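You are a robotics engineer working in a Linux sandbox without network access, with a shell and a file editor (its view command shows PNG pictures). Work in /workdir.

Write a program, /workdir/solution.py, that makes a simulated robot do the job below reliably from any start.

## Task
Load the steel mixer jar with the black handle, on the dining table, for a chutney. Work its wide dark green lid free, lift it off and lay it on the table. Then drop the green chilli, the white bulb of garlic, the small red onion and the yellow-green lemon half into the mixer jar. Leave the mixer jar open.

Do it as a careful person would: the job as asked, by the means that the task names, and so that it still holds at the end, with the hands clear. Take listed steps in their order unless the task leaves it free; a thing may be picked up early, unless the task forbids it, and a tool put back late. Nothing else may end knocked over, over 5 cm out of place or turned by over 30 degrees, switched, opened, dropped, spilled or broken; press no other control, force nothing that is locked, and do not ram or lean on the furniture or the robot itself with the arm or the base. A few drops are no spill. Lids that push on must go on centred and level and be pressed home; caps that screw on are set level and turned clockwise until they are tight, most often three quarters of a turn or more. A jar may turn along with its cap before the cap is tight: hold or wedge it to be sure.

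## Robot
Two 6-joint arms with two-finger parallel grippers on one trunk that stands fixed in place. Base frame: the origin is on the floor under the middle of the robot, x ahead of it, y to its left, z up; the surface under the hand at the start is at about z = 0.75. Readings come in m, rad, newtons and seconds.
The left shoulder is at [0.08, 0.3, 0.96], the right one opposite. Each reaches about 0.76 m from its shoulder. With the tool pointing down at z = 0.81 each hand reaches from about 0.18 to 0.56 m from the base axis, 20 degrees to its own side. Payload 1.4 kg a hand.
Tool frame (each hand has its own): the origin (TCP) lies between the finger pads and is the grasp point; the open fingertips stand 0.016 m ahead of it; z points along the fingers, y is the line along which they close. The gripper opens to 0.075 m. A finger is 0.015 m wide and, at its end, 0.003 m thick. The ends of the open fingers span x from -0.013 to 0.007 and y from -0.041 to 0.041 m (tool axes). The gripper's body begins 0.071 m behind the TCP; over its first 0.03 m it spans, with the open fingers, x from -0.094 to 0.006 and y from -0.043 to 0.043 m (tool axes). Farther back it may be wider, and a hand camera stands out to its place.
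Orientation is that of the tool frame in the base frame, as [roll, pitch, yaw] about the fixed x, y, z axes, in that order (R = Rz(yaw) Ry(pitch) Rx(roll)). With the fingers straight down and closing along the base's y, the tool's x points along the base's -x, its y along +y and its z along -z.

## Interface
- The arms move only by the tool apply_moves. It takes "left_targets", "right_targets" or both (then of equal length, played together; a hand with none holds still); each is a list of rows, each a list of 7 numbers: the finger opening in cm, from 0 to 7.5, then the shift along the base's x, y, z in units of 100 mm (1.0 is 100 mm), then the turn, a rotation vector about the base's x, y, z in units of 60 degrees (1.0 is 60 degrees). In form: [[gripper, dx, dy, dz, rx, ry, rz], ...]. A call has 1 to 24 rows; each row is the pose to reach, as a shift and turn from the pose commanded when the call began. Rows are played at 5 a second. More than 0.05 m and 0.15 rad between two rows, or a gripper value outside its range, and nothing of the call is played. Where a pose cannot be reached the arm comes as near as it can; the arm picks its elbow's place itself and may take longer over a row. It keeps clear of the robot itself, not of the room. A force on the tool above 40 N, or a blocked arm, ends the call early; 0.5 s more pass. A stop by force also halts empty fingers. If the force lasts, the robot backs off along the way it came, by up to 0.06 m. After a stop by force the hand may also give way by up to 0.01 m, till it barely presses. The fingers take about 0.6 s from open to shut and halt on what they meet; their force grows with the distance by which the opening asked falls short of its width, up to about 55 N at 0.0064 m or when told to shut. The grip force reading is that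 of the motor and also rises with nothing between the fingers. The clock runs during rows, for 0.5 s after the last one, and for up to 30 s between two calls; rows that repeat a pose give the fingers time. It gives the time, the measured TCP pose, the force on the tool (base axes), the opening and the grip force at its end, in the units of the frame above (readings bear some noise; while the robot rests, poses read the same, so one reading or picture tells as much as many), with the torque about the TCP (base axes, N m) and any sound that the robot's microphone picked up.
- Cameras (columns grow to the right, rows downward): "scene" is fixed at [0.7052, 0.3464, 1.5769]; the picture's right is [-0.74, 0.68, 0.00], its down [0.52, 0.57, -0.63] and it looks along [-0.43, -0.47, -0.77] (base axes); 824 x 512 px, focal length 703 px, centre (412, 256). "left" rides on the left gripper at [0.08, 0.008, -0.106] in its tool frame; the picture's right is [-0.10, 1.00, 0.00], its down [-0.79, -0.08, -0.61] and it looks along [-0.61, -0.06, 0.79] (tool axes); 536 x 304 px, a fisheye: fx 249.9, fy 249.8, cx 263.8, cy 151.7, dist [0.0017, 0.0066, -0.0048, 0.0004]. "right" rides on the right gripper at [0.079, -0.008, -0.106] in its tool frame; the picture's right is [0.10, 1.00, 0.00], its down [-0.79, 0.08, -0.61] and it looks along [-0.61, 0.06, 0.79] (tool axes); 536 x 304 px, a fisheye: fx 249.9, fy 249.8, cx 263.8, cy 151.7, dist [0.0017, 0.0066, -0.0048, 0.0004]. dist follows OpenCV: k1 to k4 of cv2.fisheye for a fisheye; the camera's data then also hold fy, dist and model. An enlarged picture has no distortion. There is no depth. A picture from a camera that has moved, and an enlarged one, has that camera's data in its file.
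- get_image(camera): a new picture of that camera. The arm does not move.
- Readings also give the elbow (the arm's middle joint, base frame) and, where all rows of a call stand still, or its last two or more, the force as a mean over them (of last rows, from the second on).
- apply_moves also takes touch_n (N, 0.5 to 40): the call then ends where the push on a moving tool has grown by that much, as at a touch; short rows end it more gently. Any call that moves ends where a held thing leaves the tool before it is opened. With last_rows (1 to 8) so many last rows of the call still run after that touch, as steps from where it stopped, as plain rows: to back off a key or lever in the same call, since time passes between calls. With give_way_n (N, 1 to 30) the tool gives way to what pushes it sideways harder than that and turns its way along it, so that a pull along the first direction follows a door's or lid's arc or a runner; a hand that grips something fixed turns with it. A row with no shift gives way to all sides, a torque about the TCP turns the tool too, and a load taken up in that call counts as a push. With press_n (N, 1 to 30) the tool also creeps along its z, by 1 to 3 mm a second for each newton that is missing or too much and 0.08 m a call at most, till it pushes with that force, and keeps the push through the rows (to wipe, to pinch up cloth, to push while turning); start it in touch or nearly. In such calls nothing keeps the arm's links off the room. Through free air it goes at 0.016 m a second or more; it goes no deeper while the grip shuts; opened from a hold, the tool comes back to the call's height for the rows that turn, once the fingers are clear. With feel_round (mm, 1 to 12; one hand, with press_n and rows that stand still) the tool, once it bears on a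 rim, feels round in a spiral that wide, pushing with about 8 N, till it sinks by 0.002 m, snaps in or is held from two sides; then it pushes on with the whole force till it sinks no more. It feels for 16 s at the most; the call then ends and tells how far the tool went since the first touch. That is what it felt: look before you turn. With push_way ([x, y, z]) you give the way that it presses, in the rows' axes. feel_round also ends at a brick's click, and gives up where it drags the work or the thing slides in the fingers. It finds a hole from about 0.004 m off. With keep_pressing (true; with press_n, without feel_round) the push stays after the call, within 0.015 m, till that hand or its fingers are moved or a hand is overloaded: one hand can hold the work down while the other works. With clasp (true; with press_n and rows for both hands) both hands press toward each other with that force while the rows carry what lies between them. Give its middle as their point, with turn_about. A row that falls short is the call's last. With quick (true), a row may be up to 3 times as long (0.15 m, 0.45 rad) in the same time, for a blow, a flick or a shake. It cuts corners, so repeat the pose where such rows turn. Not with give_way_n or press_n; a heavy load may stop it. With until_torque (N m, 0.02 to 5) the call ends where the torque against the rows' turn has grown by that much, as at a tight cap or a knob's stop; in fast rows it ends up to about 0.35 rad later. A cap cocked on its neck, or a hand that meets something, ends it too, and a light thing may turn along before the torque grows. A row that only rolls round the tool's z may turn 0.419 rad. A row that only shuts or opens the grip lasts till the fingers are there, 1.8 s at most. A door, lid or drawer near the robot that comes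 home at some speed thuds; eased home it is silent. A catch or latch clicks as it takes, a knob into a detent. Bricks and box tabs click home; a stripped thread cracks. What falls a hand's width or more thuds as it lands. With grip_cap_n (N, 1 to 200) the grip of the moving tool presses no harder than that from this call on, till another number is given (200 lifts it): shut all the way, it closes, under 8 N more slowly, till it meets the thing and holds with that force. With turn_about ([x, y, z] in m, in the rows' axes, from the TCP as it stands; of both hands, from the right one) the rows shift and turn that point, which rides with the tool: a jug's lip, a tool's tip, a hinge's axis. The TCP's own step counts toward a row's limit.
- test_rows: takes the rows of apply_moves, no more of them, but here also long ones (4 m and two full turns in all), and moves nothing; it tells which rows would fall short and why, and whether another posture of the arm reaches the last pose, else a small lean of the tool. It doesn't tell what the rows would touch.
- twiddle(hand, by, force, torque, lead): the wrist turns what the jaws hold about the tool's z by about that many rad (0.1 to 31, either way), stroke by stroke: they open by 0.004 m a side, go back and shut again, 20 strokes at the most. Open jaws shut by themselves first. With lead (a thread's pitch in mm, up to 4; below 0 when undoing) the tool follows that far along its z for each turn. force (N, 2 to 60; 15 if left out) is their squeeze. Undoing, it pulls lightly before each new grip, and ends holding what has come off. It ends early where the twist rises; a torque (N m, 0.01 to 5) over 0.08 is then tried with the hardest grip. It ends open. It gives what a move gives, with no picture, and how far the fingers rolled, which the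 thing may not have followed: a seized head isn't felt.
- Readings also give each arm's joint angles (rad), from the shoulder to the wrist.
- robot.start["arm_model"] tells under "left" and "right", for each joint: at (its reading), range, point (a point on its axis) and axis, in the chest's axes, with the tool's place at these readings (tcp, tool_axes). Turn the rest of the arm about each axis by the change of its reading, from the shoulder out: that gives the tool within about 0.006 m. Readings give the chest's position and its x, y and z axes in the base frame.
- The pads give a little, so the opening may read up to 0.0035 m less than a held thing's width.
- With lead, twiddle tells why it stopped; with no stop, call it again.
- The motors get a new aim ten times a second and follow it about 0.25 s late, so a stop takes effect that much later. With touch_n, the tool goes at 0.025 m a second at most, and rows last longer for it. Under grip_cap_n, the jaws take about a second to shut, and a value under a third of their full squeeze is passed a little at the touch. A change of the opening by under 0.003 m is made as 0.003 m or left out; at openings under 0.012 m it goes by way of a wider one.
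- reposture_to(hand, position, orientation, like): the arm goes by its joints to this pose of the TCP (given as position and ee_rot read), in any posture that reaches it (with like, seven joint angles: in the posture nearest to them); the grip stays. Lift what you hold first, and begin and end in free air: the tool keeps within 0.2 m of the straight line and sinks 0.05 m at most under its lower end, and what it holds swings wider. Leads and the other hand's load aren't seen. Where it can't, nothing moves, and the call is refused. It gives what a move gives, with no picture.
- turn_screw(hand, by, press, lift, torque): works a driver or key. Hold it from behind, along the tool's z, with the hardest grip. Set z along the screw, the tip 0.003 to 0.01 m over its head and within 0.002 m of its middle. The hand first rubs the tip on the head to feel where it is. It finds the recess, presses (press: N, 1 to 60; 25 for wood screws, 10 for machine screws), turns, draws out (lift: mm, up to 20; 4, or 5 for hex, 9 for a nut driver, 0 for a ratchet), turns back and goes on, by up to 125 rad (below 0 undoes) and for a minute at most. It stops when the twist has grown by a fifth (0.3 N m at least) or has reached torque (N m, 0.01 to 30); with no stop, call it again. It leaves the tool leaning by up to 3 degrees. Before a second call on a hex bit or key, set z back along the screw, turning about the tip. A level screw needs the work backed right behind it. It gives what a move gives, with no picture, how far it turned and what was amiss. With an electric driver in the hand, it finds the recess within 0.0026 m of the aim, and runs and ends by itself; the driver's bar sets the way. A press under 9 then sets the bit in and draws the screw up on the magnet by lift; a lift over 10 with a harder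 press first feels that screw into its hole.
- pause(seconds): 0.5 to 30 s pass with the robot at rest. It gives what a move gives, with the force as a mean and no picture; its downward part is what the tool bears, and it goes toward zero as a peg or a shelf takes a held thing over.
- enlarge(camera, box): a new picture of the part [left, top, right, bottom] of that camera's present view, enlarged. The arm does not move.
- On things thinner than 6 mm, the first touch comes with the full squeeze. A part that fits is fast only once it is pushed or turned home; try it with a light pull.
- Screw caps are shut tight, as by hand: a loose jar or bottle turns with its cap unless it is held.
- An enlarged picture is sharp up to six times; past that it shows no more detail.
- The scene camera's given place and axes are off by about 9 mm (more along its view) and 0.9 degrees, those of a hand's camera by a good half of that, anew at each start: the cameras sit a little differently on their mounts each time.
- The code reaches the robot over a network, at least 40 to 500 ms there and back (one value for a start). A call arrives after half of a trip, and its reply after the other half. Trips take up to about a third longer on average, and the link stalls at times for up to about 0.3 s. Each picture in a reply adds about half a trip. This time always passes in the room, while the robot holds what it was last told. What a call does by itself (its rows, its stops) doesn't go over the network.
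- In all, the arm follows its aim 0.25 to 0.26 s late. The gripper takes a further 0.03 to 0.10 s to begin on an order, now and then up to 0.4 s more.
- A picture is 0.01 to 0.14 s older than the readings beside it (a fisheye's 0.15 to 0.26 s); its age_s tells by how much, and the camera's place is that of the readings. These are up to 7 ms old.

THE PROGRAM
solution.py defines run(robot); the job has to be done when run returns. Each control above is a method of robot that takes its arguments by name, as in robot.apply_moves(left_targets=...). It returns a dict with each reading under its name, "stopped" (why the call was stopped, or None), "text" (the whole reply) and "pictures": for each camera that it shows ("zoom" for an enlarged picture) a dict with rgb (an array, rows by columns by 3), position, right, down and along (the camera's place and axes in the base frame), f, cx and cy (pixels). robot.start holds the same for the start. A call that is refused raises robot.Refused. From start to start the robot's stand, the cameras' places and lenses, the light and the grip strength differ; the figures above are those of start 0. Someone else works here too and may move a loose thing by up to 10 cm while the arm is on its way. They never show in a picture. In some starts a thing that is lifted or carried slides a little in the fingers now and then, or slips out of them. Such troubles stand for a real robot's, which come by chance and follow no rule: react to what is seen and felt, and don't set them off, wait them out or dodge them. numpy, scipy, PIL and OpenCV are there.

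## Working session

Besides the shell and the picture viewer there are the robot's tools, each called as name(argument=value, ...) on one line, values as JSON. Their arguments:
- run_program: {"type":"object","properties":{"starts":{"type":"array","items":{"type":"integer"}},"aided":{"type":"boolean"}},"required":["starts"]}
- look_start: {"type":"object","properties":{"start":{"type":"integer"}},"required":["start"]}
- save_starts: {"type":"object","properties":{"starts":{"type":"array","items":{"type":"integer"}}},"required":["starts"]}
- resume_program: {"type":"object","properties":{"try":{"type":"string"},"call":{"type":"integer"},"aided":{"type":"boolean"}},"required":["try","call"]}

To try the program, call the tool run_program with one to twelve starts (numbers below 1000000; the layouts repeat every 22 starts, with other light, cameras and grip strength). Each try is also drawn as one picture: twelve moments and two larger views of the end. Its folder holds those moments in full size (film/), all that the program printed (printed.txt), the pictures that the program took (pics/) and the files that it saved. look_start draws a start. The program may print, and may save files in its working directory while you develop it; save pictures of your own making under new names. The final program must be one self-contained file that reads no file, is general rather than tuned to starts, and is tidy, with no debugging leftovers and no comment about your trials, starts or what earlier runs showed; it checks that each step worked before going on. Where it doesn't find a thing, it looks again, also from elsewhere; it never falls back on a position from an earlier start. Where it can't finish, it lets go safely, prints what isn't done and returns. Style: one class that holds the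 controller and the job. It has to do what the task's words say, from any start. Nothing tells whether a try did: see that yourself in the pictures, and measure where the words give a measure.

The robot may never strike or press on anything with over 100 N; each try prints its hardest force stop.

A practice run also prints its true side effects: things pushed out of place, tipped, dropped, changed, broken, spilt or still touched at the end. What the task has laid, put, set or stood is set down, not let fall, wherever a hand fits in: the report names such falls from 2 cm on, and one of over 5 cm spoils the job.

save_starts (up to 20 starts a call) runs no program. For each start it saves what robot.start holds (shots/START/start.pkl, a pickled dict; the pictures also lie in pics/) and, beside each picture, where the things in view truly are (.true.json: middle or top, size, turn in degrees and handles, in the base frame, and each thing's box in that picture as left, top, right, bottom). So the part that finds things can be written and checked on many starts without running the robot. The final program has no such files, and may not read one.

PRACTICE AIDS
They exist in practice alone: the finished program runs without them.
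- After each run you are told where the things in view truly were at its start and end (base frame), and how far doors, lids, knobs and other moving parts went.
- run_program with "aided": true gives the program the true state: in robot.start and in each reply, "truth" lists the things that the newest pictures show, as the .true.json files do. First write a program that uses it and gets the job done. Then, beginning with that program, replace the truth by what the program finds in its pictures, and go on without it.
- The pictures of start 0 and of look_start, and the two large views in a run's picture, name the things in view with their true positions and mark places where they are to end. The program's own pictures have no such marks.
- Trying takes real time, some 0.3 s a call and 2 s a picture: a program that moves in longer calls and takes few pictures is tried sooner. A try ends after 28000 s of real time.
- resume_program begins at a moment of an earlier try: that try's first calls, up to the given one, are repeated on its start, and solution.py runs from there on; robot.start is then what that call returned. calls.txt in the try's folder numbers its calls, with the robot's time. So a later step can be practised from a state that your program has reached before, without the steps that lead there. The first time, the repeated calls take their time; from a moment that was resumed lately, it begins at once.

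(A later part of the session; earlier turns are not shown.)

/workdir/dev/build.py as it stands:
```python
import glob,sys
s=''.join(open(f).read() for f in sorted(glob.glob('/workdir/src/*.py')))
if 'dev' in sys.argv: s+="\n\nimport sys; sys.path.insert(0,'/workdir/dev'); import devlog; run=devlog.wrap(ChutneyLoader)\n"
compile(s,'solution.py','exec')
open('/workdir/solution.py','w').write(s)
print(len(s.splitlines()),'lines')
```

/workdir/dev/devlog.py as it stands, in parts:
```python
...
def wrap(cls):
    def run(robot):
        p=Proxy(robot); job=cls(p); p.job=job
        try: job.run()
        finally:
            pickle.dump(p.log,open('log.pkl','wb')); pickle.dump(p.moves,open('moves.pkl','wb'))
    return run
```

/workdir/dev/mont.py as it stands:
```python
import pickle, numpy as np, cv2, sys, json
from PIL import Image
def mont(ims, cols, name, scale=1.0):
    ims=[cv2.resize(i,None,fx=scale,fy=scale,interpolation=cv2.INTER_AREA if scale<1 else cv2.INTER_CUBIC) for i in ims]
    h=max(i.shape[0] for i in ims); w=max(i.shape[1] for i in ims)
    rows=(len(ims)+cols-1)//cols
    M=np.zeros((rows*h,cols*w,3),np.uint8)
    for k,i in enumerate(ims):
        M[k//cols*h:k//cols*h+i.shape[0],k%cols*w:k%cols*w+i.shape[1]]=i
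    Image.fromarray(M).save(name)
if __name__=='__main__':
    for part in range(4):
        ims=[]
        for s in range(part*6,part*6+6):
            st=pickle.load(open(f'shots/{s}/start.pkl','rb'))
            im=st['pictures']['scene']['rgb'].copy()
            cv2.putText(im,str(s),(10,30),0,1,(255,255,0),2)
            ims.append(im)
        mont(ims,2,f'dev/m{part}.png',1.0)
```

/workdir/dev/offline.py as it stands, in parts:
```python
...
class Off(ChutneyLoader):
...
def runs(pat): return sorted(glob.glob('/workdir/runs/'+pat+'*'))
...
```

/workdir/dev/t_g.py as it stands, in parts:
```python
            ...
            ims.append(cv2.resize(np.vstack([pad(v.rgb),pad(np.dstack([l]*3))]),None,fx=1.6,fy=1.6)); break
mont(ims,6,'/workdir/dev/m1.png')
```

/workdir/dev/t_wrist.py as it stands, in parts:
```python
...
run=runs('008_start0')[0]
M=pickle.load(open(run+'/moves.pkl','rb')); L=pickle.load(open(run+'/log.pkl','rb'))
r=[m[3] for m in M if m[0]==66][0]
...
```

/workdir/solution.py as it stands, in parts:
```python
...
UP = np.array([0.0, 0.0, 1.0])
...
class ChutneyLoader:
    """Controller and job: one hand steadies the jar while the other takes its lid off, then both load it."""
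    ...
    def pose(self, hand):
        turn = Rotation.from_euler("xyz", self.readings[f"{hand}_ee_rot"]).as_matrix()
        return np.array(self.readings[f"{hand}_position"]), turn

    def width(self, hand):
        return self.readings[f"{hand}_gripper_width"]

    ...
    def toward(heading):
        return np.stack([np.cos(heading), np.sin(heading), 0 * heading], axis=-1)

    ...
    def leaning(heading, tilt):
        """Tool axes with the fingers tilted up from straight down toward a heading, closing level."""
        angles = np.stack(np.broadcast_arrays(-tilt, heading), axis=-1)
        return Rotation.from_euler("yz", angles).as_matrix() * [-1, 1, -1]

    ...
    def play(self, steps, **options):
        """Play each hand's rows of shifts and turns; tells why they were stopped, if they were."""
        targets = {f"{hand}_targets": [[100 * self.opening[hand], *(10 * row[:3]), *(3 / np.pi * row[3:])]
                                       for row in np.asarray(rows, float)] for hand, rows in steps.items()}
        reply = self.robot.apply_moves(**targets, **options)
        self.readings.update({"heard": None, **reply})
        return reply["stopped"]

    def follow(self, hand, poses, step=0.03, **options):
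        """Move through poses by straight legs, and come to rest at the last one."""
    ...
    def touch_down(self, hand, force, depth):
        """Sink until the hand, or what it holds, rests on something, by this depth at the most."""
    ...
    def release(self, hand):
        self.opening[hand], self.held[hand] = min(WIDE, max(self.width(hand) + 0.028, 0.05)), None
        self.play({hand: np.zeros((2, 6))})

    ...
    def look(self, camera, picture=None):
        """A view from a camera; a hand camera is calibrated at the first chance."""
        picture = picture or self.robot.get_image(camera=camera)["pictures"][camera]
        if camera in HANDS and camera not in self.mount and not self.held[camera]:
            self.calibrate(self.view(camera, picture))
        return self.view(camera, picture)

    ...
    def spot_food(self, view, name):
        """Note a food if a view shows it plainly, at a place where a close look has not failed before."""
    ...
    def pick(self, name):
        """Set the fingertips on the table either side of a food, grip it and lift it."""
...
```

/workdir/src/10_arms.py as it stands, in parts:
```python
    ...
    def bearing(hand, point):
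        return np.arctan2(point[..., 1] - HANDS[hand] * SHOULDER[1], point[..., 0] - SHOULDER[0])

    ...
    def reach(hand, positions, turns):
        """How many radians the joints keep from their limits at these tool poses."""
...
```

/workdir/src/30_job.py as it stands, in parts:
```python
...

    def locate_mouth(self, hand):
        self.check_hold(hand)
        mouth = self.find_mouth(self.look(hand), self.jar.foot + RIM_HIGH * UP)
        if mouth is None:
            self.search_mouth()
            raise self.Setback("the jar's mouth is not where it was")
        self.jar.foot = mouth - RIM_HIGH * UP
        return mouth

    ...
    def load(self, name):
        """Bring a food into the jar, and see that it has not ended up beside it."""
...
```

```bash
cd /workdir; cat > dev/fin.py <<'E'
import sys,pickle,glob,numpy as np
N={'green chilli':'chi','garlic':'gar','onion':'oni','lemon half':'lem','mixer jar lid':'lid'}
for d in sorted(glob.glob('/workdir/runs/'+sys.argv[1]+'*')):
    L=pickle.load(open(d+'/log.pkl','rb')); last={}; ev=[]
    for i,e in enumerate(L):
        for t in e['truth'] or []:
            c=np.array(t['centre']); y=t.get('yaw',0); n=t['name']
            if n=='mixer jar': c=c-0.027*np.array([np.cos(np.radians(y)),np.sin(np.radians(y)),0])
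            if n in last and n in('mixer jar',*N) and np.linalg.norm((c-last[n][0])[:2])>0.02 and abs(c[2]-last[n][0][2])<0.012 and (c[2]<0.78 or n=='mixer jar'):
                ev.append(f"{N.get(n,'jar')}@{i} {np.linalg.norm(c-last[n][0])*1000:.0f}mm")
            last[n]=(c,i)
    J=last['mixer jar'][0]; s=''
    for n,k in N.items():
        c,i=last[n]
        s+=f" {k}:"+((f"z{c[2]:.3f}") if k=='lid' else 'in' if np.linalg.norm((c-J)[:2])<0.05 and 0.78<c[2]<0.9 else f"?{c.round(2).tolist()}@{i}/{len(L)}")
    print(d.split('/')[-1],s,'| moved on table:',', '.join(ev))
E
python dev/fin.py 016_
```

```text
016_start14  chi:in gar:in oni:in lem:in lid:z0.771 | moved on table: 
016_start16  chi:in gar:in oni:in lem:in lid:z0.771 | moved on table: 
016_start17  chi:in gar:in oni:in lem:in lid:z0.771 | moved on table: 
016_start19  chi:in gar:in oni:in lem:in lid:z0.771 | moved on table: 
016_start20  chi:in gar:in oni:in lem:in lid:z0.771 | moved on table: 
016_start21  chi:in gar:in oni:in lem:in lid:z0.771 | moved on table: 
016_start22  chi:in gar:in oni:in lem:in lid:z0.771 | moved on table: 
016_start23  chi:in gar:in oni:in lem:in lid:z0.771 | moved on table: 
016_start24  chi:in gar:in oni:in lem:in lid:z0.771 | moved on table: 
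016_start25  chi:in gar:in oni:in lem:in lid:z0.771 | moved on table: lem@47 116mm
016_start26  chi:in gar:in oni:in lem:in lid:z0.771 | moved on table: 
016_start27  chi:in gar:in oni:in lem:in lid:z0.771 | moved on table: 
```

```bash
cd /workdir; for r in runs/015_start12 runs/016_start2{0,2,5,6}; do echo == $r; grep -B4 "left the tool" $r/moves.txt | grep -v PIC | cut -c1-200; done
```

```text
== runs/015_start12
138 t187 load.pick.touch_down r n8 g7.5 d[0.0, 0.0, 0.0] {'press_n': 3.5, 'push_way': [0, 0, -1]} -> [323.5, -166.5, 766.1] F[-0.4, -1.4, 7.3] w74.9  
140 t191 load.pick.grip r n4 g0.0 d[0.0, 0.0, 0.0] {'grip_cap_n': 12} -> [322.5, -162.7, 765.2] F[0.1, 1.2, 6.8] w34.2  
141 t193 load.pick.withdraw r n5 g0.0 d[0.0, 0.0, 80.0]  -> [319.0, -170.1, 831.8] F[0.1, -0.8, -1.8] w34.2  
142 t196 load.drop.close_in.travel r n12 g0.0 d[154.2, 195.5, 154.6]  -> [397.6, -48.6, 958.6] F[0.3, 0.8, -0.2] w12.0 thud stopped in row 7 (right hand): the held thing left the tool; the commanded p
--
160 t221 load.pick.touch_down r n8 g7.5 d[0.0, 0.0, 0.0] {'press_n': 3.5, 'push_way': [0, 0, -1]} -> [409.7, -66.8, 772.4] F[-2.8, -1.3, 4.4] w75.0  
161 t223 load.pick.touch_down r n8 g7.5 d[0.0, 0.0, 0.0] {'press_n': 3.5, 'push_way': [0, 0, -1]} -> [409.7, -66.8, 772.1] F[-2.3, -0.9, 8.1] w74.9  
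163 t228 load.pick.grip r n4 g0.0 d[0.0, 0.0, 0.0] {'grip_cap_n': 12} -> [414.6, -62.2, 772.6] F[-1.2, 0.9, 4.0] w27.9  
164 t230 load.pick.withdraw r n6 g0.0 d[-35.0, -22.9, 68.2]  -> [375.4, -91.2, 819.4] F[-1.6, -0.6, -1.3] w0.0  stopped in row 5 (right hand): the held thing left the tool; the commanded pose is now t
== runs/016_start20
120 t191 load_all.load.pick.touch_down r n8 g7.5 d[0.0, 0.0, 0.0] {'press_n': 3.5, 'push_way': [0, 0, -1]} -> [327.4, -223.5, 768.5] F[0.6, 0.3, 0.8] w74.6  
121 t193 load_all.load.pick.touch_down r n8 g7.5 d[0.0, 0.0, 0.0] {'press_n': 3.5, 'push_way': [0, 0, -1]} -> [328.2, -223.2, 766.0] F[-1.4, 0.1, 6.3] w74.6  
123 t197 load_all.load.pick.grip r n4 g0.0 d[0.0, 0.0, 0.0] {'grip_cap_n': 12} -> [330.1, -226.8, 765.1] F[0.8, -1.0, 5.4] w34.7  
124 t200 load_all.load.pick.withdraw r n5 g0.0 d[0.0, 0.0, 80.0]  -> [321.4, -222.2, 835.1] F[3.1, 1.4, -0.6] w9.2  stopped in row 5 (right hand): the held thing left the tool; the commanded pose is n
== runs/016_start22
131 t217 load_all.load.pick.touch_down r n8 g7.5 d[0.0, 0.0, 0.0] {'press_n': 3.5, 'push_way': [0, 0, -1]} -> [325.3, -171.7, 765.9] F[-0.7, -0.9, 4.0] w74.8  
132 t220 load_all.load.pick.touch_down r n8 g7.5 d[0.0, 0.0, 0.0] {'press_n': 3.5, 'push_way': [0, 0, -1]} -> [325.3, -171.7, 765.8] F[0.4, -1.0, 7.6] w74.8  
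134 t225 load_all.load.pick.grip r n4 g0.0 d[0.0, 0.0, 0.0] {'grip_cap_n': 12} -> [325.1, -169.7, 765.2] F[-0.3, -0.8, 6.7] w34.0  
135 t228 load_all.load.pick.withdraw r n5 g0.0 d[0.0, 0.0, 80.0]  -> [319.3, -173.7, 833.9] F[-1.1, -0.9, 0.3] w11.6  stopped in row 5 (right hand): the held thing left the tool; the commanded pose is
== runs/016_start25
128 t212 load_all.load.pick.touch_down r n8 g7.5 d[0.0, 0.0, 0.0] {'press_n': 3.5, 'push_way': [0, 0, -1]} -> [319.3, -170.7, 766.6] F[-1.4, 0.3, 3.3] w74.7  
129 t214 load_all.load.pick.touch_down r n8 g7.5 d[0.0, 0.0, 0.0] {'press_n': 3.5, 'push_way': [0, 0, -1]} -> [319.2, -170.5, 766.3] F[-1.3, -1.0, 6.9] w74.7  
131 t219 load_all.load.pick.grip r n4 g0.0 d[0.0, 0.0, 0.0] {'grip_cap_n': 12} -> [316.7, -164.8, 765.2] F[0.0, 0.8, 4.7] w34.0  
132 t222 load_all.load.pick.withdraw r n5 g0.0 d[0.0, 0.0, 80.0]  -> [315.5, -174.4, 832.7] F[3.8, 1.1, -0.5] w0.0  stopped in row 5 (right hand): the held thing left the tool; the commanded pose is n
--
144 t241 load_all.load.pick.touch_down r n8 g7.5 d[0.0, 0.0, 0.0] {'press_n': 3.5, 'push_way': [0, 0, -1]} -> [308.3, -169.3, 766.6] F[-0.4, -1.2, 6.4] w74.7  
146 t245 load_all.load.pick.grip r n4 g0.0 d[0.0, 0.0, 0.0] {'grip_cap_n': 12} -> [307.4, -163.7, 765.8] F[-0.2, 0.5, 6.0] w35.5  
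147 t247 load_all.load.pick.withdraw r n5 g0.0 d[0.0, 0.0, 80.0]  -> [302.4, -172.7, 832.0] F[-0.4, -0.3, -1.7] w35.5  
148 t251 load_all.load.drop.close_in.travel r n13 g0.0 d[183.7, 204.1, 152.9]  -> [386.4, -69.4, 932.7] F[3.8, 1.7, 1.8] w4.8  stopped in row 7 (right hand): the held thing left the tool; the commande
== runs/016_start26
140 t183 load_all.load.pick.grip r n4 g0.0 d[0.0, 0.0, 0.0] {'grip_cap_n': 12} -> [268.6, -212.3, 765.1] F[-1.0, 0.1, 6.1] w34.2  
141 t185 load_all.load.pick.withdraw r n5 g0.0 d[0.0, 0.0, 80.0]  -> [264.8, -220.2, 836.1] F[0.9, 0.0, -2.4] w34.2  
142 t188 load_all.load.drop.close_in.travel r n12 g0.0 d[155.8, 197.6, 149.6]  -> [423.5, -23.2, 990.5] F[-4.7, -3.1, -2.6] w34.2  
144 t190 load_all.load.drop.close_in.go r n5 g0.0 d[32.6, 33.5, -57.1]  -> [456.7, 8.9, 933.0] F[-0.5, -1.0, -0.3] w18.3  stopped in row 5 (right hand): the held thing left the tool; the commanded pos
```

```bash
cd /workdir; for r in runs/016_*; do echo -n "$(basename $r): "; grep PIC $r/moves.txt | awk '{n=split($5,a,"."); t=a[n]; if($5!~/close_in/) t="-"; if(t==p) c++; else {if(p!=""&&p!="-") printf "%s%d ",substr(p,8,1),c; c=1; p=t}} END{print ""}'; done
```

```text
016_start14: h3 k3 f3 m2 f3 m2 f3 m2 f3 m2 
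016_start16: h4 k3 f3 m2 f3 m2 f3 m2 f3 m2 
016_start17: h5 k3 f4 m2 f3 m2 f3 m2 f3 m2 
016_start19: h4 k3 f3 m3 f3 m2 f3 m2 f3 m2 
016_start20: h4 k3 f3 m2 f3 m2 f3 m2 f3 f3 m2 
016_start21: h5 k3 f3 m3 f3 m2 f3 m2 f4 m2 
016_start22: h4 k3 f4 m3 f3 m2 f3 m2 f3 f3 m2 
016_start23: h4 k3 f3 m3 f3 m2 f3 m2 f3 m2 
016_start24: h4 k3 f3 m3 f3 m2 f3 m2 f3 m2 
016_start25: h3 k4 f3 m2 f3 m2 f3 m2 f3 f3 f3 m2 
016_start26: h5 k4 f3 m3 f3 m2 f4 m2 f3 m1 
016_start27: h5 k4 f3 m2 f4 m2 f4 m2 f3 m2 
```

```bash
cd /workdir/dev; cat > t_lem.py <<'E'
from offline import *
ims=[]
for r in runs('015_')+runs('016_'):
    L=pickle.load(open(r+'/log.pkl','rb')); M=pickle.load(open(r+'/moves.pkl','rb'))
    slips=[n for n,w,k,x in M if x['stopped']]
    grips=[(n,x) for n,w,k,x in M if w.endswith('pick.grip') and k.get('grip_cap_n')==12 and 'right_targets' in k and x['right_gripper_width']>0.02]
    for j,(n,x) in enumerate(grips):
        nxt=grips[j+1][0] if j+1<len(grips) else 1e9
        s=[m-n for m in slips if n<m<nxt]
        e=[e for e in L if e['n']==n-1][0]; t={t['name']:t for t in e['truth']}.get('lemon half')
        R=Rotation.from_euler('xyz',x['right_ee_rot']).as_matrix()
        print(r[-8:],'w%.1f'%(x['right_gripper_width']*1000),'gf',x['right_grip_force'],'z%.1f'%(x['right_position'][2]*1000),'lean(x,y)',np.degrees(R[2,:2]),'size',t and t.get('size'),'SLIP'+str(s) if s else '')
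    for e in L:
        if e['held']['right']=='lemon' and 'locate_mouth' in e['tag']:
            im=cv2.resize(e['pic']['rgb'][70:170,200:340],None,fx=2,fy=2,interpolation=cv2.INTER_CUBIC); cv2.putText(im,r[-7:]+(' S' if slips else ''),(3,16),0,0.6,(255,255,0),2); ims.append(im); break
mont(ims,6,'/workdir/dev/m1.png')
E
python t_lem.py
```

```text
_start11 w36.4 gf 7.6 z763.3 lean(x,y) [-0.8  0.2] size [0.04, 0.04, 0.021] 
_start12 w34.2 gf 10.2 z765.2 lean(x,y) [-0.3  1.3] size [0.04, 0.04, 0.021] SLIP[2]
_start12 w27.9 gf 8.7 z772.6 lean(x,y) [-32.3   0.2] size [0.04, 0.04, 0.021] SLIP[1]
_start12 w32.1 gf 10.7 z769.3 lean(x,y) [-20.6   1. ] size [0.04, 0.04, 0.021] 
_start13 w35.0 gf 8.2 z765.3 lean(x,y) [0.3 1.5] size [0.04, 0.04, 0.021] 
_start15 w34.9 gf 10.2 z765.1 lean(x,y) [-0.3  0.8] size [0.04, 0.04, 0.021] 
_start18 w34.4 gf 8.5 z764.7 lean(x,y) [-0.3  0.1] size [0.04, 0.04, 0.021] 
5_start3 w34.1 gf 12.6 z765.6 lean(x,y) [-0.2  1.3] size [0.04, 0.04, 0.021] 
_start14 w34.4 gf 10.5 z765.3 lean(x,y) [-0.2  0.9] size [0.04, 0.04, 0.021] 
_start16 w34.2 gf 8.8 z765.5 lean(x,y) [0.  1.1] size [0.04, 0.04, 0.021] 
_start17 w34.2 gf 13.2 z764.9 lean(x,y) [-0.2 -0.9] size [0.04, 0.04, 0.021] 
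_start19 w35.0 gf 7.7 z765.3 lean(x,y) [ 0.  -0.9] size [0.04, 0.04, 0.021] 
_start20 w34.7 gf 8.5 z765.1 lean(x,y) [-0.4 -1.4] size [0.04, 0.04, 0.021] SLIP[1]
_start20 w36.6 gf 10.8 z765.1 lean(x,y) [-0.2 -1.4] size [0.04, 0.04, 0.021] 
_start21 w34.4 gf 8.9 z766.5 lean(x,y) [-1.4 -1.7] size [0.04, 0.04, 0.021] 
_start22 w34.0 gf 9.0 z765.2 lean(x,y) [-0.6  0.2] size [0.04, 0.04, 0.021] SLIP[1]
_start22 w33.3 gf 7.3 z765.4 lean(x,y) [-0.4  0.5] size [0.04, 0.04, 0.021] 
_start23 w34.6 gf 9.8 z765.5 lean(x,y) [-0.1 -1.3] size [0.04, 0.04, 0.021] 
_start24 w34.6 gf 12.3 z765.2 lean(x,y) [ 0.4 -1.7] size [0.04, 0.04, 0.021] 
_start25 w34.0 gf 12.8 z765.2 lean(x,y) [-0.2  1.8] size [0.04, 0.04, 0.021] SLIP[1]
_start25 w35.5 gf 8.1 z765.8 lean(x,y) [0.1 1.4] size [0.04, 0.04, 0.021] SLIP[2]
_start25 w34.4 gf 9.8 z766.8 lean(x,y) [0.1 0.4] size [0.04, 0.04, 0.021] 
_start26 w34.2 gf 9.3 z765.1 lean(x,y) [-0.3  1.8] size [0.04, 0.04, 0.021] SLIP[4]
_start27 w33.7 gf 11.6 z765.7 lean(x,y) [0.2 1. ] size [0.04, 0.04, 0.021] 
```

View /workdir/dev/m1.png

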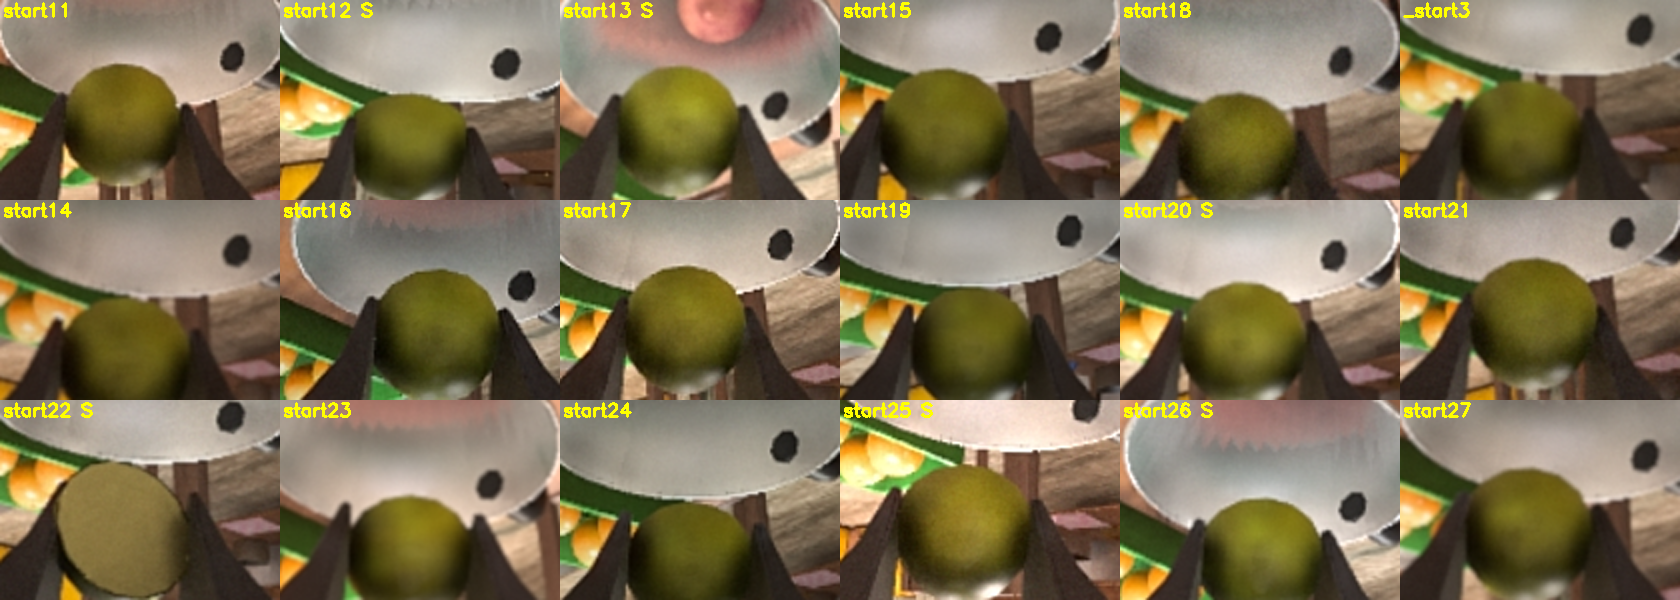

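```bash
cd /workdir; grep -n "pick.grip" runs/016_start27/moves.txt | tail -1 | cut -c1-200; grep -B4 "pick.grip" runs/016_start27/moves.txt | tail -5 | cut -c1-200; tail -3 runs/016_start27/calls.txt | cut -c1-200; cat > dev/e12.py <<'E'

def run(robot):
    j=ChutneyLoader(robot); h='right'
    p0,R=j.pose(h)
    for cap,dz in ((12,0),(12,0.002),(12,0.004),(12,0.006),(5,0),(25,0),(25,0.003),(50,0)):
        try:
            j.opening[h]=0.06
            j.follow(h,[(p0+0.012*UP,R)]); j.touch_down(h,3.5,0.05); z0=j.pose(h)[0][2]
            while dz and j.pose(h)[0][2]<z0+dz-0.0005:
                j.play({h:[[0,0,0.002,0,0,0]]})
            z1=j.pose(h)[0][2]
            j.opening[h]=0; j.play({h:np.zeros((4,6))},grip_cap_n=cap); w=[j.width(h)]; z2=j.pose(h)[0][2]
            p=j.pose(h)[0]
            j.follow(h,[(p+0.025*UP,R)]); w.append(j.width(h))
            j.follow(h,[(p+0.025*UP+[0.03,0,0],R),(p+0.025*UP,R),(p+0.025*UP+[0,0.03,0],R),(p+0.025*UP,R)]); w.append(j.width(h))
            j.play({h:np.zeros((15,6))}); w.append(j.width(h))
            j.follow(h,[(p+0.004*UP,R)])
            print(cap,dz,'z',np.round([z0*1000,z1*1000,z2*1000],1),'w',np.round(np.array(w)*1000,1))
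        except j.Setback as e: print(cap,dz,'w',np.round(np.array(w)*1000,1),str(e)[:70])
        j.opening[h]=0.06; j.play({h:np.zeros((2,6))})
E
python dev/build.py; cat dev/e12.py >> solution.py
```

```text
147:138 t198 load_all.load.pick.grip r n4 g0.0 d[0.0, 0.0, 0.0] {'grip_cap_n': 12} -> [321.1, -210.4, 765.7] F[-1.3, -1.5, 5.2] w33.7  
134 PIC 44 right load_all.load.pick.close_in.locate_food
135 t192 load_all.load.pick.touch_down r n8 g7.5 d[0.0, 0.0, 0.0] {'press_n': 3.5, 'push_way': [0, 0, -1]} -> [321.3, -214.5, 767.3] F[-0.3, -0.9, 3.3] w75.1  
136 t194 load_all.load.pick.touch_down r n8 g7.5 d[0.0, 0.0, 0.0] {'press_n': 3.5, 'push_way': [0, 0, -1]} -> [321.4, -214.4, 767.1] F[-1.8, -0.7, 6.5] w74.7  
137 PIC 45 right load_all.load.pick.locate_food
138 t198 load_all.load.pick.grip r n4 g0.0 d[0.0, 0.0, 0.0] {'grip_cap_n': 12} -> [321.1, -210.4, 765.7] F[-1.3, -1.5, 5.2] w33.7  
158 228.2 s apply_moves
159 228.4 s get_image
160 231.1 s apply_moves
1044 lines
```

resume_program(try="016_start27", call=137, aided=true)

```text
start 27: the program ran to its end; ended at 368 s after 101 calls; force stops 0; side effects: none; picture: runs/017_start27/film.png
truly, at the start (base frame, m): mixer jar middle [0.52, 0.047, 0.834], turned 90.0 degrees; green chilli middle [0.36, 0.141, 0.755], turned -90.0 degrees; garlic middle [0.36, -0.12, 0.769], turned -90.0 degrees; onion middle [0.34, 0.01, 0.773], turned -90.0 degrees; lemon half middle [0.33, -0.22, 0.76], turned -90.0 degrees; steel plate middle [0.58, -0.34, 0.762], turned 102.0 degrees; steel bowl middle [0.63, -0.39, 0.773], turned 157.0 degrees; mixer jar lid middle [0.52, 0.02, 0.93], turned 90.0 degrees; steel tumbler middle [0.8, -0.45, 0.8], turned -90.0 degrees
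truly, at the end (base frame, m): mixer jar middle [0.518, 0.039, 0.834], turned 87.0 degrees; green chilli middle [0.529, 0.03, 0.787], turned -34.0 degrees; garlic middle [0.528, -0.01, 0.801], turned -43.0 degrees; onion middle [0.496, 0.019, 0.806], turned -133.0 degrees; lemon half middle [0.356, -0.204, 0.76], turned -91.0 degrees; steel plate middle [0.58, -0.34, 0.762], turned 102.0 degrees; mixer jar lid middle [0.647, -0.089, 0.771], turned 68.0 degrees; steel bowl middle [0.63, -0.39, 0.773], turned 157.0 degrees
12 0 z [766.9 766.9 766.1] w [34.8 34.8 34.8 34.8]
12 0.002 z [766.6 768.3 769.4] w [20.7 20.7 20.7 20.7]
12 0.004 z [766.6 771.2 772.9] w [0. 0. 0. 0.]
12 0.006 z [766.5 773.  774.6] w [0. 0. 0. 0.]
5 0 w [18.5] the right hand was stopped: stopped in row 2 (right hand): the held th
25 0 z [766.6 766.6 766. ] w [0. 0. 0. 0.]
25 0.003 z [766.6 770.5 771.5] w [0. 0. 0. 0.]
50 0 z [766.6 766.6 765.2] w [0. 0. 0. 0.]
```

```bash
cd /workdir; cat > dev/e12.py <<'E'

class T(ChutneyLoader):
    def grip(s,h,thing):
        z0=s.pose(h)[0][2]
        while s.dz and s.pose(h)[0][2]<z0+s.dz-0.0005:
            s.play({h:[[0,0,0.0015,0,0,0]]})
        s.opening[h],s.held[h]=0.0,thing
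        s.play({h:np.zeros((4,6))},grip_cap_n=s.cap)
        s.info=f"z {z0*1000:.1f} {s.pose(h)[0][2]*1000:.1f} w {s.width(h)*1000:.1f}"
def run(robot):
    j=T(robot); h='right'
    p0,R=j.pose(h)
    j.follow(h,[(p0+0.13*UP,R)])
    for j.cap,j.dz in ((12,0),(5,0),(25,0),(50,0),(12,0.001),(12,0.002),(25,0.002),(12,0.003),(25,0.003)):
        j.info=''; w=[]
        try:
            j.food.clear(); j.spot_food(j.look(h),'lemon'); j.pick('lemon'); w.append(j.width(h))
            p=j.pose(h)[0]
            j.follow(h,[(p+[0.06,0,0],j.leaning(0.5,0.5)),(p,R)]); w.append(j.width(h))
            j.play({h:np.zeros((15,6))}); w.append(j.width(h))
            j.follow(h,[(p0+0.012*UP,R)]); j.touch_down(h,2,0.05)
            print(j.cap,j.dz,j.info,np.round(np.array(w)*1000,1))
        except j.Setback as e: print(j.cap,j.dz,j.info,np.round(np.array(w)*1000,1),str(e)[:70])
        j.release(h); j.way_out[h]=None; j.follow(h,[(p0+0.13*UP,R)])
E
python dev/build.py; cat dev/e12.py >> solution.py
```

```text
1044 lines
```

resume_program(try="016_start27", call=137, aided=true)

```text
start 27: the program ran to its end; ended at 543 s after 231 calls; force stops 0; side effects: lemon half broken; picture: runs/018_start27/film.png
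truly, at the start (base frame, m): mixer jar middle [0.52, 0.047, 0.834], turned 90.0 degrees; green chilli middle [0.36, 0.141, 0.755], turned -90.0 degrees; garlic middle [0.36, -0.12, 0.769], turned -90.0 degrees; onion middle [0.34, 0.01, 0.773], turned -90.0 degrees; lemon half middle [0.33, -0.22, 0.76], turned -90.0 degrees; steel plate middle [0.58, -0.34, 0.762], turned 102.0 degrees; steel bowl middle [0.63, -0.39, 0.773], turned 157.0 degrees; mixer jar lid middle [0.52, 0.02, 0.93], turned 90.0 degrees; steel tumbler middle [0.8, -0.45, 0.8], turned -90.0 degrees
truly, at the end (base frame, m): mixer jar middle [0.518, 0.039, 0.834], turned 87.0 degrees; garlic middle [0.528, -0.01, 0.801], turned -43.0 degrees; onion middle [0.496, 0.019, 0.806], turned -133.0 degrees; lemon half middle [0.337, -0.21, 0.761], turned -126.0 degrees; steel plate middle [0.58, -0.34, 0.762], turned 102.0 degrees; mixer jar lid middle [0.647, -0.089, 0.771], turned 68.0 degrees; steel bowl middle [0.63, -0.39, 0.773], turned 157.0 degrees
12 0 z 766.8 765.6 w 34.0 [34. 34. 34.]
5 0 z 767.0 765.8 w 34.8 [34.8 34.8 34.8]
25 0 z 766.9 765.5 w 32.9 [32.9 32.9 32.9]
50 0 z 766.8 765.4 w 25.2 [24.8 24.8 24.8]
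12 0.001 z 766.8 767.3 w 25.2 [25.2 25.2 25.2]
12 0.002 z 766.9 770.8 w 23.7 [23.7 23.7 23.7]
25 0.002 z 766.9 771.5 w 18.9 [18.5 18.5 18.5]
12 0.003 z 766.8 770.4 w 24.1 [24.1 24.1 24.1]
25 0.003 z 766.7 772.5 w 22.6 [22.2 22.2 22.2]
```

```bash
cd /workdir; sed -i 's/for j.cap,j.dz in .*/for j.cap,j.dz in ((12,0.001),(12,0.002),(12,0.003),(12,0.004),(6,0.002),(6,0.003)):/' dev/e12.py; python dev/build.py; cat dev/e12.py >> solution.py
```

```text
1044 lines
```

resume_program(try="016_start27", call=137, aided=true)

```text
start 27: the program ran to its end; ended at 437 s after 174 calls; force stops 0; side effects: none; picture: runs/019_start27/film.png
truly, at the start (base frame, m): mixer jar middle [0.52, 0.047, 0.834], turned 90.0 degrees; green chilli middle [0.36, 0.141, 0.755], turned -90.0 degrees; garlic middle [0.36, -0.12, 0.769], turned -90.0 degrees; onion middle [0.34, 0.01, 0.773], turned -90.0 degrees; lemon half middle [0.33, -0.22, 0.76], turned -90.0 degrees; steel plate middle [0.58, -0.34, 0.762], turned 102.0 degrees; steel bowl middle [0.63, -0.39, 0.773], turned 157.0 degrees; mixer jar lid middle [0.52, 0.02, 0.93], turned 90.0 degrees; steel tumbler middle [0.8, -0.45, 0.8], turned -90.0 degrees
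truly, at the end (base frame, m): mixer jar middle [0.518, 0.039, 0.834], turned 87.0 degrees; garlic middle [0.528, -0.01, 0.801], turned -43.0 degrees; onion middle [0.496, 0.019, 0.806], turned -133.0 degrees; lemon half middle [0.336, -0.21, 0.76], turned -142.0 degrees; steel plate middle [0.58, -0.34, 0.762], turned 102.0 degrees; mixer jar lid middle [0.647, -0.089, 0.771], turned 68.0 degrees; steel bowl middle [0.63, -0.39, 0.773], turned 157.0 degrees
12 0.001 z 766.7 767.0 w 33.3 [33.3 33.3 33.3]
12 0.002 z 766.7 770.7 w 30.3 [30.3 30.3 30.3]
12 0.003 z 766.6 772.3 w 30.3 [30.3 30.3 30.3]
12 0.004 z 766.9 774.6 w 16.3 [] the right hand was stopped: stopped in row 3 (right hand): the held th
6 0.002 z 766.6 768.2 w 34.0 [34. 34. 34.]
6 0.003 z 767.0 772.6 w 30.0 [30. 30. 30.]
```

```bash
cd /workdir; python dev/fin.py 009_ ; python dev/fin.py 015_; python dev/fin.py 008_ 2>&1 | tail -6; cat > dev/e13.py <<'E'

class T(ChutneyLoader):
    def shift(s):
        s.rng=getattr(s,'rng',None) or np.random.default_rng(int(abs(s.robot.start['left_position'][0])*1e4))
        d=0.09*s.toward(np.float64(s.rng.uniform(0,6.28))); print('shift',(d*1000).round()); return d
    def survey(s):
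        super().survey(); d=s.shift()
        s.jar.foot=s.jar.foot+d; s.jar.grip=s.jar.grip+d; s.lid=s.lid+d
    def pick(s,name):
        super().pick(name)
        if name=='garlic' and not getattr(s,'once',0): s.once=1; s.jar.foot=s.jar.foot+s.shift()
run=devlog.wrap(T)
E
python dev/build.py dev; cat dev/e13.py >> solution.py
```

```text
009_start0  chi:in gar:in oni:in lem:in lid:z0.771 | moved on table: lem@41 94mm
009_start10  chi:in gar:in oni:in lem:in lid:z0.771 | moved on table: 
009_start3  chi:?[0.36, 0.19, 0.76]@16/17 gar:?[0.36, -0.07, 0.77]@16/17 oni:?[0.34, 0.06, 0.77]@16/17 lem:?[0.33, -0.17, 0.76]@16/17 lid:z0.933 | moved on table: 
009_start7  chi:in gar:in oni:in lem:in lid:z0.771 | moved on table: 
009_start8  chi:in gar:in oni:in lem:in lid:z0.771 | moved on table: 
009_start9  chi:in gar:in oni:in lem:in lid:z0.771 | moved on table: 
015_start11  chi:in gar:in oni:in lem:in lid:z0.771 | moved on table: 
015_start12  chi:in gar:in oni:in lem:in lid:z0.771 | moved on table: lem@46 142mm
015_start13  chi:in gar:in oni:in lem:in lid:z0.771 | moved on table: 
015_start15  chi:in gar:in oni:in lem:in lid:z0.771 | moved on table: 
015_start18  chi:in gar:in oni:in lem:in lid:z0.771 | moved on table: chi@19 70mm
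015_start3  chi:in gar:in oni:in lem:in lid:z0.771 | moved on table: 
008_start0  chi:in gar:in oni:?[0.4, 0.09, 0.77]@143/144 lem:in lid:z0.779 | moved on table: chi@23 63mm
008_start2  chi:in gar:in oni:in lem:in lid:z0.771 | moved on table: lem@48 52mm
008_start3  chi:in gar:in oni:?[0.38, 0.08, 0.77]@100/101 lem:in lid:z0.779 | moved on table: jar@16 22mm
008_start4  chi:in gar:in oni:in lem:in lid:z0.771 | moved on table: 
008_start5  chi:in gar:in oni:in lem:in lid:z0.771 | moved on table: 
008_start6  chi:in gar:in oni:in lem:in lid:z0.771 | moved on table: 
1047 lines
```

run_program(starts=[28,30,31,32], aided=true)

```text
start 28: the program ran to its end; ended at 305 s after 164 calls; force stops 0; side effects: none; picture: runs/020_start28/film.png
truly, at the start (base frame, m): mixer jar middle [0.52, 0.097, 0.834], turned 90.0 degrees; green chilli middle [0.36, 0.191, 0.755], turned -90.0 degrees; garlic middle [0.36, -0.07, 0.769], turned -90.0 degrees; onion middle [0.34, 0.06, 0.773], turned -90.0 degrees; lemon half middle [0.33, -0.17, 0.76], turned -90.0 degrees; steel plate middle [0.58, -0.29, 0.762], turned 102.0 degrees; steel bowl middle [0.63, -0.34, 0.773], turned 157.0 degrees; mixer jar lid middle [0.52, 0.07, 0.93], turned 90.0 degrees; steel tumbler middle [0.8, -0.4, 0.8], turned -90.0 degrees
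truly, at the end (base frame, m): mixer jar middle [0.518, 0.091, 0.834], turned 89.0 degrees; garlic middle [0.497, 0.053, 0.802], turned -18.0 degrees; lemon half middle [0.494, 0.049, 0.833], turned -58.0 degrees; steel plate middle [0.58, -0.29, 0.762], turned 102.0 degrees; steel bowl middle [0.63, -0.34, 0.773], turned 157.0 degrees
truly, parts that move: spice mill drawer slides from 0 (shut) to 70 (open) mm: 0 at the start, 0 to 0 on the way, 0 at the end; spice mill crank turns from 0 (shut) to 360 (open) degrees: 0 at the start, 0 to 0 on the way, 0 at the end
shift [85. 29.  0.]
Setback: the jar's handle is not where it was.
shift [-53. -72.   0.]
Setback: the jar's mouth is not where it was.
Setback: the target is not where it was.
Done: the lid lies on the table and all four ingredients are in the open jar.

start 30: the program ran to its end; ended at 260 s after 158 calls; force stops 0; side effects: none; picture: runs/020_start30/film.png
truly, at the start (base frame, m): mixer jar middle [0.52, 0.047, 0.834], turned 90.0 degrees; green chilli middle [0.36, 0.141, 0.755], turned -90.0 degrees; garlic middle [0.36, -0.12, 0.769], turned -90.0 degrees; onion middle [0.34, 0.01, 0.773], turned -90.0 degrees; lemon half middle [0.33, -0.22, 0.76], turned -90.0 degrees; steel plate middle [0.58, -0.34, 0.762], turned 102.0 degrees; steel bowl middle [0.63, -0.39, 0.773], turned 157.0 degrees; mixer jar lid middle [0.52, 0.02, 0.93], turned 90.0 degrees; steel tumbler middle [0.8, -0.45, 0.8], turned -90.0 degrees
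truly, at the end (base frame, m): mixer jar middle [0.518, 0.038, 0.834], turned 93.0 degrees; onion middle [0.502, 0.023, 0.811], turned -98.0 degrees; lemon half middle [0.527, -0.019, 0.832], turned 117.0 degrees; steel plate middle [0.58, -0.34, 0.762], turned 102.0 degrees; steel bowl middle [0.63, -0.39, 0.773], turned 157.0 degrees
truly, parts that move: spice mill drawer slides from 0 (shut) to 70 (open) mm: 0 at the start, 0 to 0 on the way, 0 at the end
shift [89. 16.  0.]
Setback: the jar's handle is not where it was.
shift [-31.  84.   0.]
Setback: the jar's mouth is not where it was.
Done: the lid lies on the table and all four ingredients are in the open jar.

start 31: the program ran to its end; ended at 263 s after 172 calls; force stops 0; side effects: none; picture: runs/020_start31/film.png
truly, at the start (base frame, m): mixer jar middle [0.52, 0.097, 0.834], turned 90.0 degrees; green chilli middle [0.36, 0.191, 0.755], turned -90.0 degrees; garlic middle [0.36, -0.07, 0.769], turned -90.0 degrees; onion middle [0.34, 0.06, 0.773], turned -90.0 degrees; lemon half middle [0.33, -0.17, 0.76], turned -90.0 degrees; steel plate middle [0.58, -0.29, 0.762], turned 102.0 degrees; steel bowl middle [0.63, -0.34, 0.773], turned 157.0 degrees; mixer jar lid middle [0.52, 0.07, 0.93], turned 90.0 degrees; steel tumbler middle [0.8, -0.4, 0.8], turned -90.0 degrees
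truly, at the end (base frame, m): mixer jar middle [0.517, 0.098, 0.834], turned 89.0 degrees; garlic middle [0.492, 0.066, 0.802], turned -23.0 degrees; onion middle [0.533, 0.08, 0.814], turned -134.0 degrees; lemon half middle [0.525, 0.043, 0.795], turned 180.0 degrees; steel plate middle [0.58, -0.29, 0.762], turned 102.0 degrees; steel bowl middle [0.63, -0.34, 0.773], turned 157.0 degrees
truly, parts that move: spice mill drawer slides from 0 (shut) to 70 (open) mm: 0 at the start, 0 to 0 on the way, 0 at the end; spice mill crank turns from 0 (shut) to 360 (open) degrees: 0 at the start, 0 to 0 on the way, 0 at the end
shift [62. 66.  0.]
Setback: the jar's handle is not where it was.
Setback: the target is not where it was.
shift [-84.  31.   0.]
Setback: the jar's mouth is not where it was.
Done: the lid lies on the table and all four ingredients are in the open jar.

start 32: the program ran to its end; ended at 287 s after 155 calls; force stops 0; side effects: none; picture: runs/020_start32/film.png
truly, at the start (base frame, m): mixer jar middle [0.47, 0.047, 0.834], turned 90.0 degrees; green chilli middle [0.31, 0.141, 0.755], turned -90.0 degrees; garlic middle [0.31, -0.12, 0.769], turned -90.0 degrees; onion middle [0.29, 0.01, 0.773], turned -90.0 degrees; lemon half middle [0.28, -0.22, 0.76], turned -90.0 degrees; steel plate middle [0.53, -0.34, 0.762], turned 102.0 degrees; steel bowl middle [0.58, -0.39, 0.773], turned 157.0 degrees; mixer jar lid middle [0.47, 0.02, 0.93], turned 90.0 degrees; steel tumbler middle [0.75, -0.45, 0.8], turned -90.0 degrees; jar lid middle [0.79, -0.16, 0.811], turned -99.0 degrees; plastic jar middle [0.79, -0.16, 0.783], turned -99.0 degrees
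truly, at the end (base frame, m): mixer jar middle [0.467, 0.045, 0.834], turned 88.0 degrees; onion middle [0.446, 0.025, 0.81], turned -105.0 degrees; lemon half middle [0.46, -0.012, 0.795], turned 58.0 degrees; steel plate middle [0.53, -0.34, 0.762], turned 102.0 degrees; steel bowl middle [0.58, -0.39, 0.773], turned 157.0 degrees; mixer jar lid middle [0.611, -0.087, 0.771], turned 71.0 degrees
truly, parts that move: spice mill drawer slides from 0 (shut) to 70 (open) mm: 0 at the start, 0 to 0 on the way, 0 at the end; spice mill crank turns from 0 (shut) to 360 (open) degrees: 0 at the start, 0 to 0 on the way, 0 at the end
shift [86. 25.  0.]
Setback: the jar's handle is not where it was.
shift [-37. -82.   0.]
Setback: the jar's mouth is not where it was.
Done: the lid lies on the table and all four ingredients are in the open jar.
```

```bash
cd /workdir; python dev/fin.py 020_; python - <<'E'
import pickle,glob,numpy as np
for r in sorted(glob.glob('runs/015_*')+glob.glob('runs/016_*')+glob.glob('runs/020_*')):
    M=pickle.load(open(r+'/moves.pkl','rb'))
    P=[(k,x) for n,w,k,x in M if w.endswith('work_lid_free') and len(k.get('right_targets',[]))==1]
    F=[x['right_ft_force'][2] for k,x in P]
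    allF=max(np.linalg.norm(x[h+'_ft_force']) for n,w,k,x in M for h in('left','right'))
    el=min(x['right_joint angles'][3] for k,x in P)
    print(r[5:],'steps',len(P),'pull %.0f'%-min(F),'maxF %.0f'%allF,'elbow %.2f'%el,'knob w %.1f..%.1f'%(P[0][1]['right_gripper_width']*1000,P[-1][1]['right_gripper_width']*1000),P[-1][1].get('heard'))
E
```

```text
020_start28  chi:in gar:in oni:in lem:in lid:z0.771 | moved on table: 
020_start30  chi:in gar:in oni:in lem:in lid:z0.771 | moved on table: 
020_start31  chi:in gar:in oni:in lem:in lid:z0.771 | moved on table: chi@22 59mm
020_start32  chi:in gar:in oni:in lem:in lid:z0.771 | moved on table: 
015_start11 steps 8 pull 13 maxF 13 elbow 1.24 knob w 30.8..30.8 pop
015_start12 steps 10 pull 13 maxF 17 elbow 1.05 knob w 31.2..30.9 pop
015_start13 steps 22 pull 14 maxF 16 elbow 1.47 knob w 30.9..31.4 None
015_start15 steps 8 pull 10 maxF 16 elbow 1.10 knob w 30.5..30.4 pop
015_start18 steps 9 pull 11 maxF 17 elbow 1.18 knob w 31.2..31.0 pop
015_start3 steps 10 pull 12 maxF 15 elbow 0.93 knob w 31.5..30.6 pop
016_start14 steps 8 pull 7 maxF 13 elbow 1.33 knob w 30.7..30.4 pop
016_start16 steps 8 pull 12 maxF 15 elbow 1.50 knob w 30.4..30.4 pop
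016_start17 steps 7 pull 10 maxF 18 elbow 1.29 knob w 31.2..31.0 pop
016_start19 steps 9 pull 13 maxF 15 elbow 1.19 knob w 31.4..31.0 pop
016_start20 steps 7 pull 8 maxF 14 elbow 1.29 knob w 30.7..30.7 pop
016_start21 steps 10 pull 14 maxF 16 elbow 1.27 knob w 31.0..31.0 pop
016_start22 steps 10 pull 14 maxF 17 elbow 0.91 knob w 30.9..30.9 pop
016_start23 steps 8 pull 12 maxF 15 elbow 1.60 knob w 30.5..30.5 pop
016_start24 steps 8 pull 12 maxF 14 elbow 1.25 knob w 31.0..31.0 pop
016_start25 steps 11 pull 13 maxF 19 elbow 0.86 knob w 31.8..30.3 pop
016_start26 steps 8 pull 11 maxF 13 elbow 1.51 knob w 31.1..30.4 pop
016_start27 steps 9 pull 14 maxF 15 elbow 1.34 knob w 30.3..30.3 pop
020_start28 steps 8 pull 11 maxF 14 elbow 1.09 knob w 30.6..30.6 pop
020_start30 steps 8 pull 12 maxF 19 elbow 1.28 knob w 30.6..30.6 pop
020_start31 steps 8 pull 9 maxF 12 elbow 1.04 knob w 30.4..30.4 pop
020_start32 steps 9 pull 14 maxF 14 elbow 1.51 knob w 30.5..30.5 pop
```

```bash
cd /workdir/dev; cat > t_x.py <<'E'
from offline import *
o=Off()
for r in ('016_start25','016_start22','016_start19','016_start16'):
    M=pickle.load(open('/workdir/runs/'+r+'/moves.pkl','rb'))
    g=[x for n,w,k,x in M if w.endswith('take_knob.grip')][0]; o.readings=g; p,R=o.pose('right'); way=o.toward(o.bearing('right',p))
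    print(r,'pose',p*1000,'reach at strain 0..24cm',np.array([100*o.reach('right',p+s*UP,Rotation.from_rotvec(2.3*s*np.cross(way,UP)).as_matrix()@R) for s in np.arange(0,0.25,0.03)]))
    P=[(k,x) for n,w,k,x in M if w.endswith('work_lid_free') and len(k.get('right_targets',[]))==1]
    print('   strain',np.cumsum([k['right_targets'][0][3]*100 for k,x in P]),'\n   rise',np.array([x['right_position'][2]-p[2] for k,x in P])*1000,'\n   holder',np.array([x['left_position'][2]-g['left_position'][2] for k,x in P])*1000,'\n   F',np.array([x['right_ft_force'][2] for k,x in P]))
E
python t_x.py
```

```text
016_start25 pose [534.3  67.6 941.5] reach at strain 0..24cm [24.7 26.8 28.1 28.8 29.  28.5 27.5 26.  23.9]
   strain [ 10.  20.  30.  40.  50.  60.  70.  80.  90. 100. 110.] 
   rise [ 0.7  1.   1.7  2.1  2.9  4.5  8.6 10.4 13.4 14.3 67.8] 
   holder [-0.4 -0.6 -2.  -2.3 -2.7 -2.9 -2.  -1.  -0.7 -0.8 -8.8] 
   F [  1.8   0.5   0.   -1.   -4.1  -6.4  -5.9 -12.4  -7.5 -13.1   3.5]
016_start22 pose [543.8  68.  937.9] reach at strain 0..24cm [21.7 24.2 25.7 26.6 26.9 26.6 25.7 24.3 22.3]
   strain [ 10.  20.  30.  40.  50.  60.  70.  80.  90. 100.] 
   rise [ 0.5  0.3  0.6  1.3  1.2  1.6  2.6  3.7  9.1 73.1] 
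   holder [ -0.2  -0.5  -0.9  -1.6  -2.1  -2.6  -3.6  -3.8  -0.3 -14.9] 
   F [  2.4  -4.4  -3.4  -3.4  -6.4  -9.4  -8.3 -12.4 -13.9  -0.6]
016_start19 pose [530.3  22.2 946.1] reach at strain 0..24cm [35.2 36.5 37.3 37.6 37.3 36.6 35.4 33.8 31.7]
   strain [10. 20. 30. 40. 50. 60. 70. 80. 90.] 
   rise [ 0.8  1.4  1.4  1.3  2.   2.7  3.8  6.8 67.1] 
   holder [ -0.2  -0.8  -1.2  -1.3  -2.4  -2.6  -2.9  -1.3 -10.9] 
   F [  2.1   0.1  -2.7  -6.3  -6.9  -6.8  -7.5 -13.4  -1.3]
016_start16 pose [465.3  24.4 949.3] reach at strain 0..24cm [51.2 51.8 51.9 51.6 50.9 49.8 48.3 46.5 44.4]
   strain [10. 20. 30. 40. 50. 60. 70. 80.] 
   rise [ 0.7  1.2  2.   3.   3.5  3.4  5.8 61.1] 
   holder [-0.3 -0.4 -0.3 -0.8 -1.4 -1.9 -1.4 -6.4] 
   F [ -0.5  -2.2  -5.2  -4.4  -6.7 -10.6 -12.4  -2.1]
```

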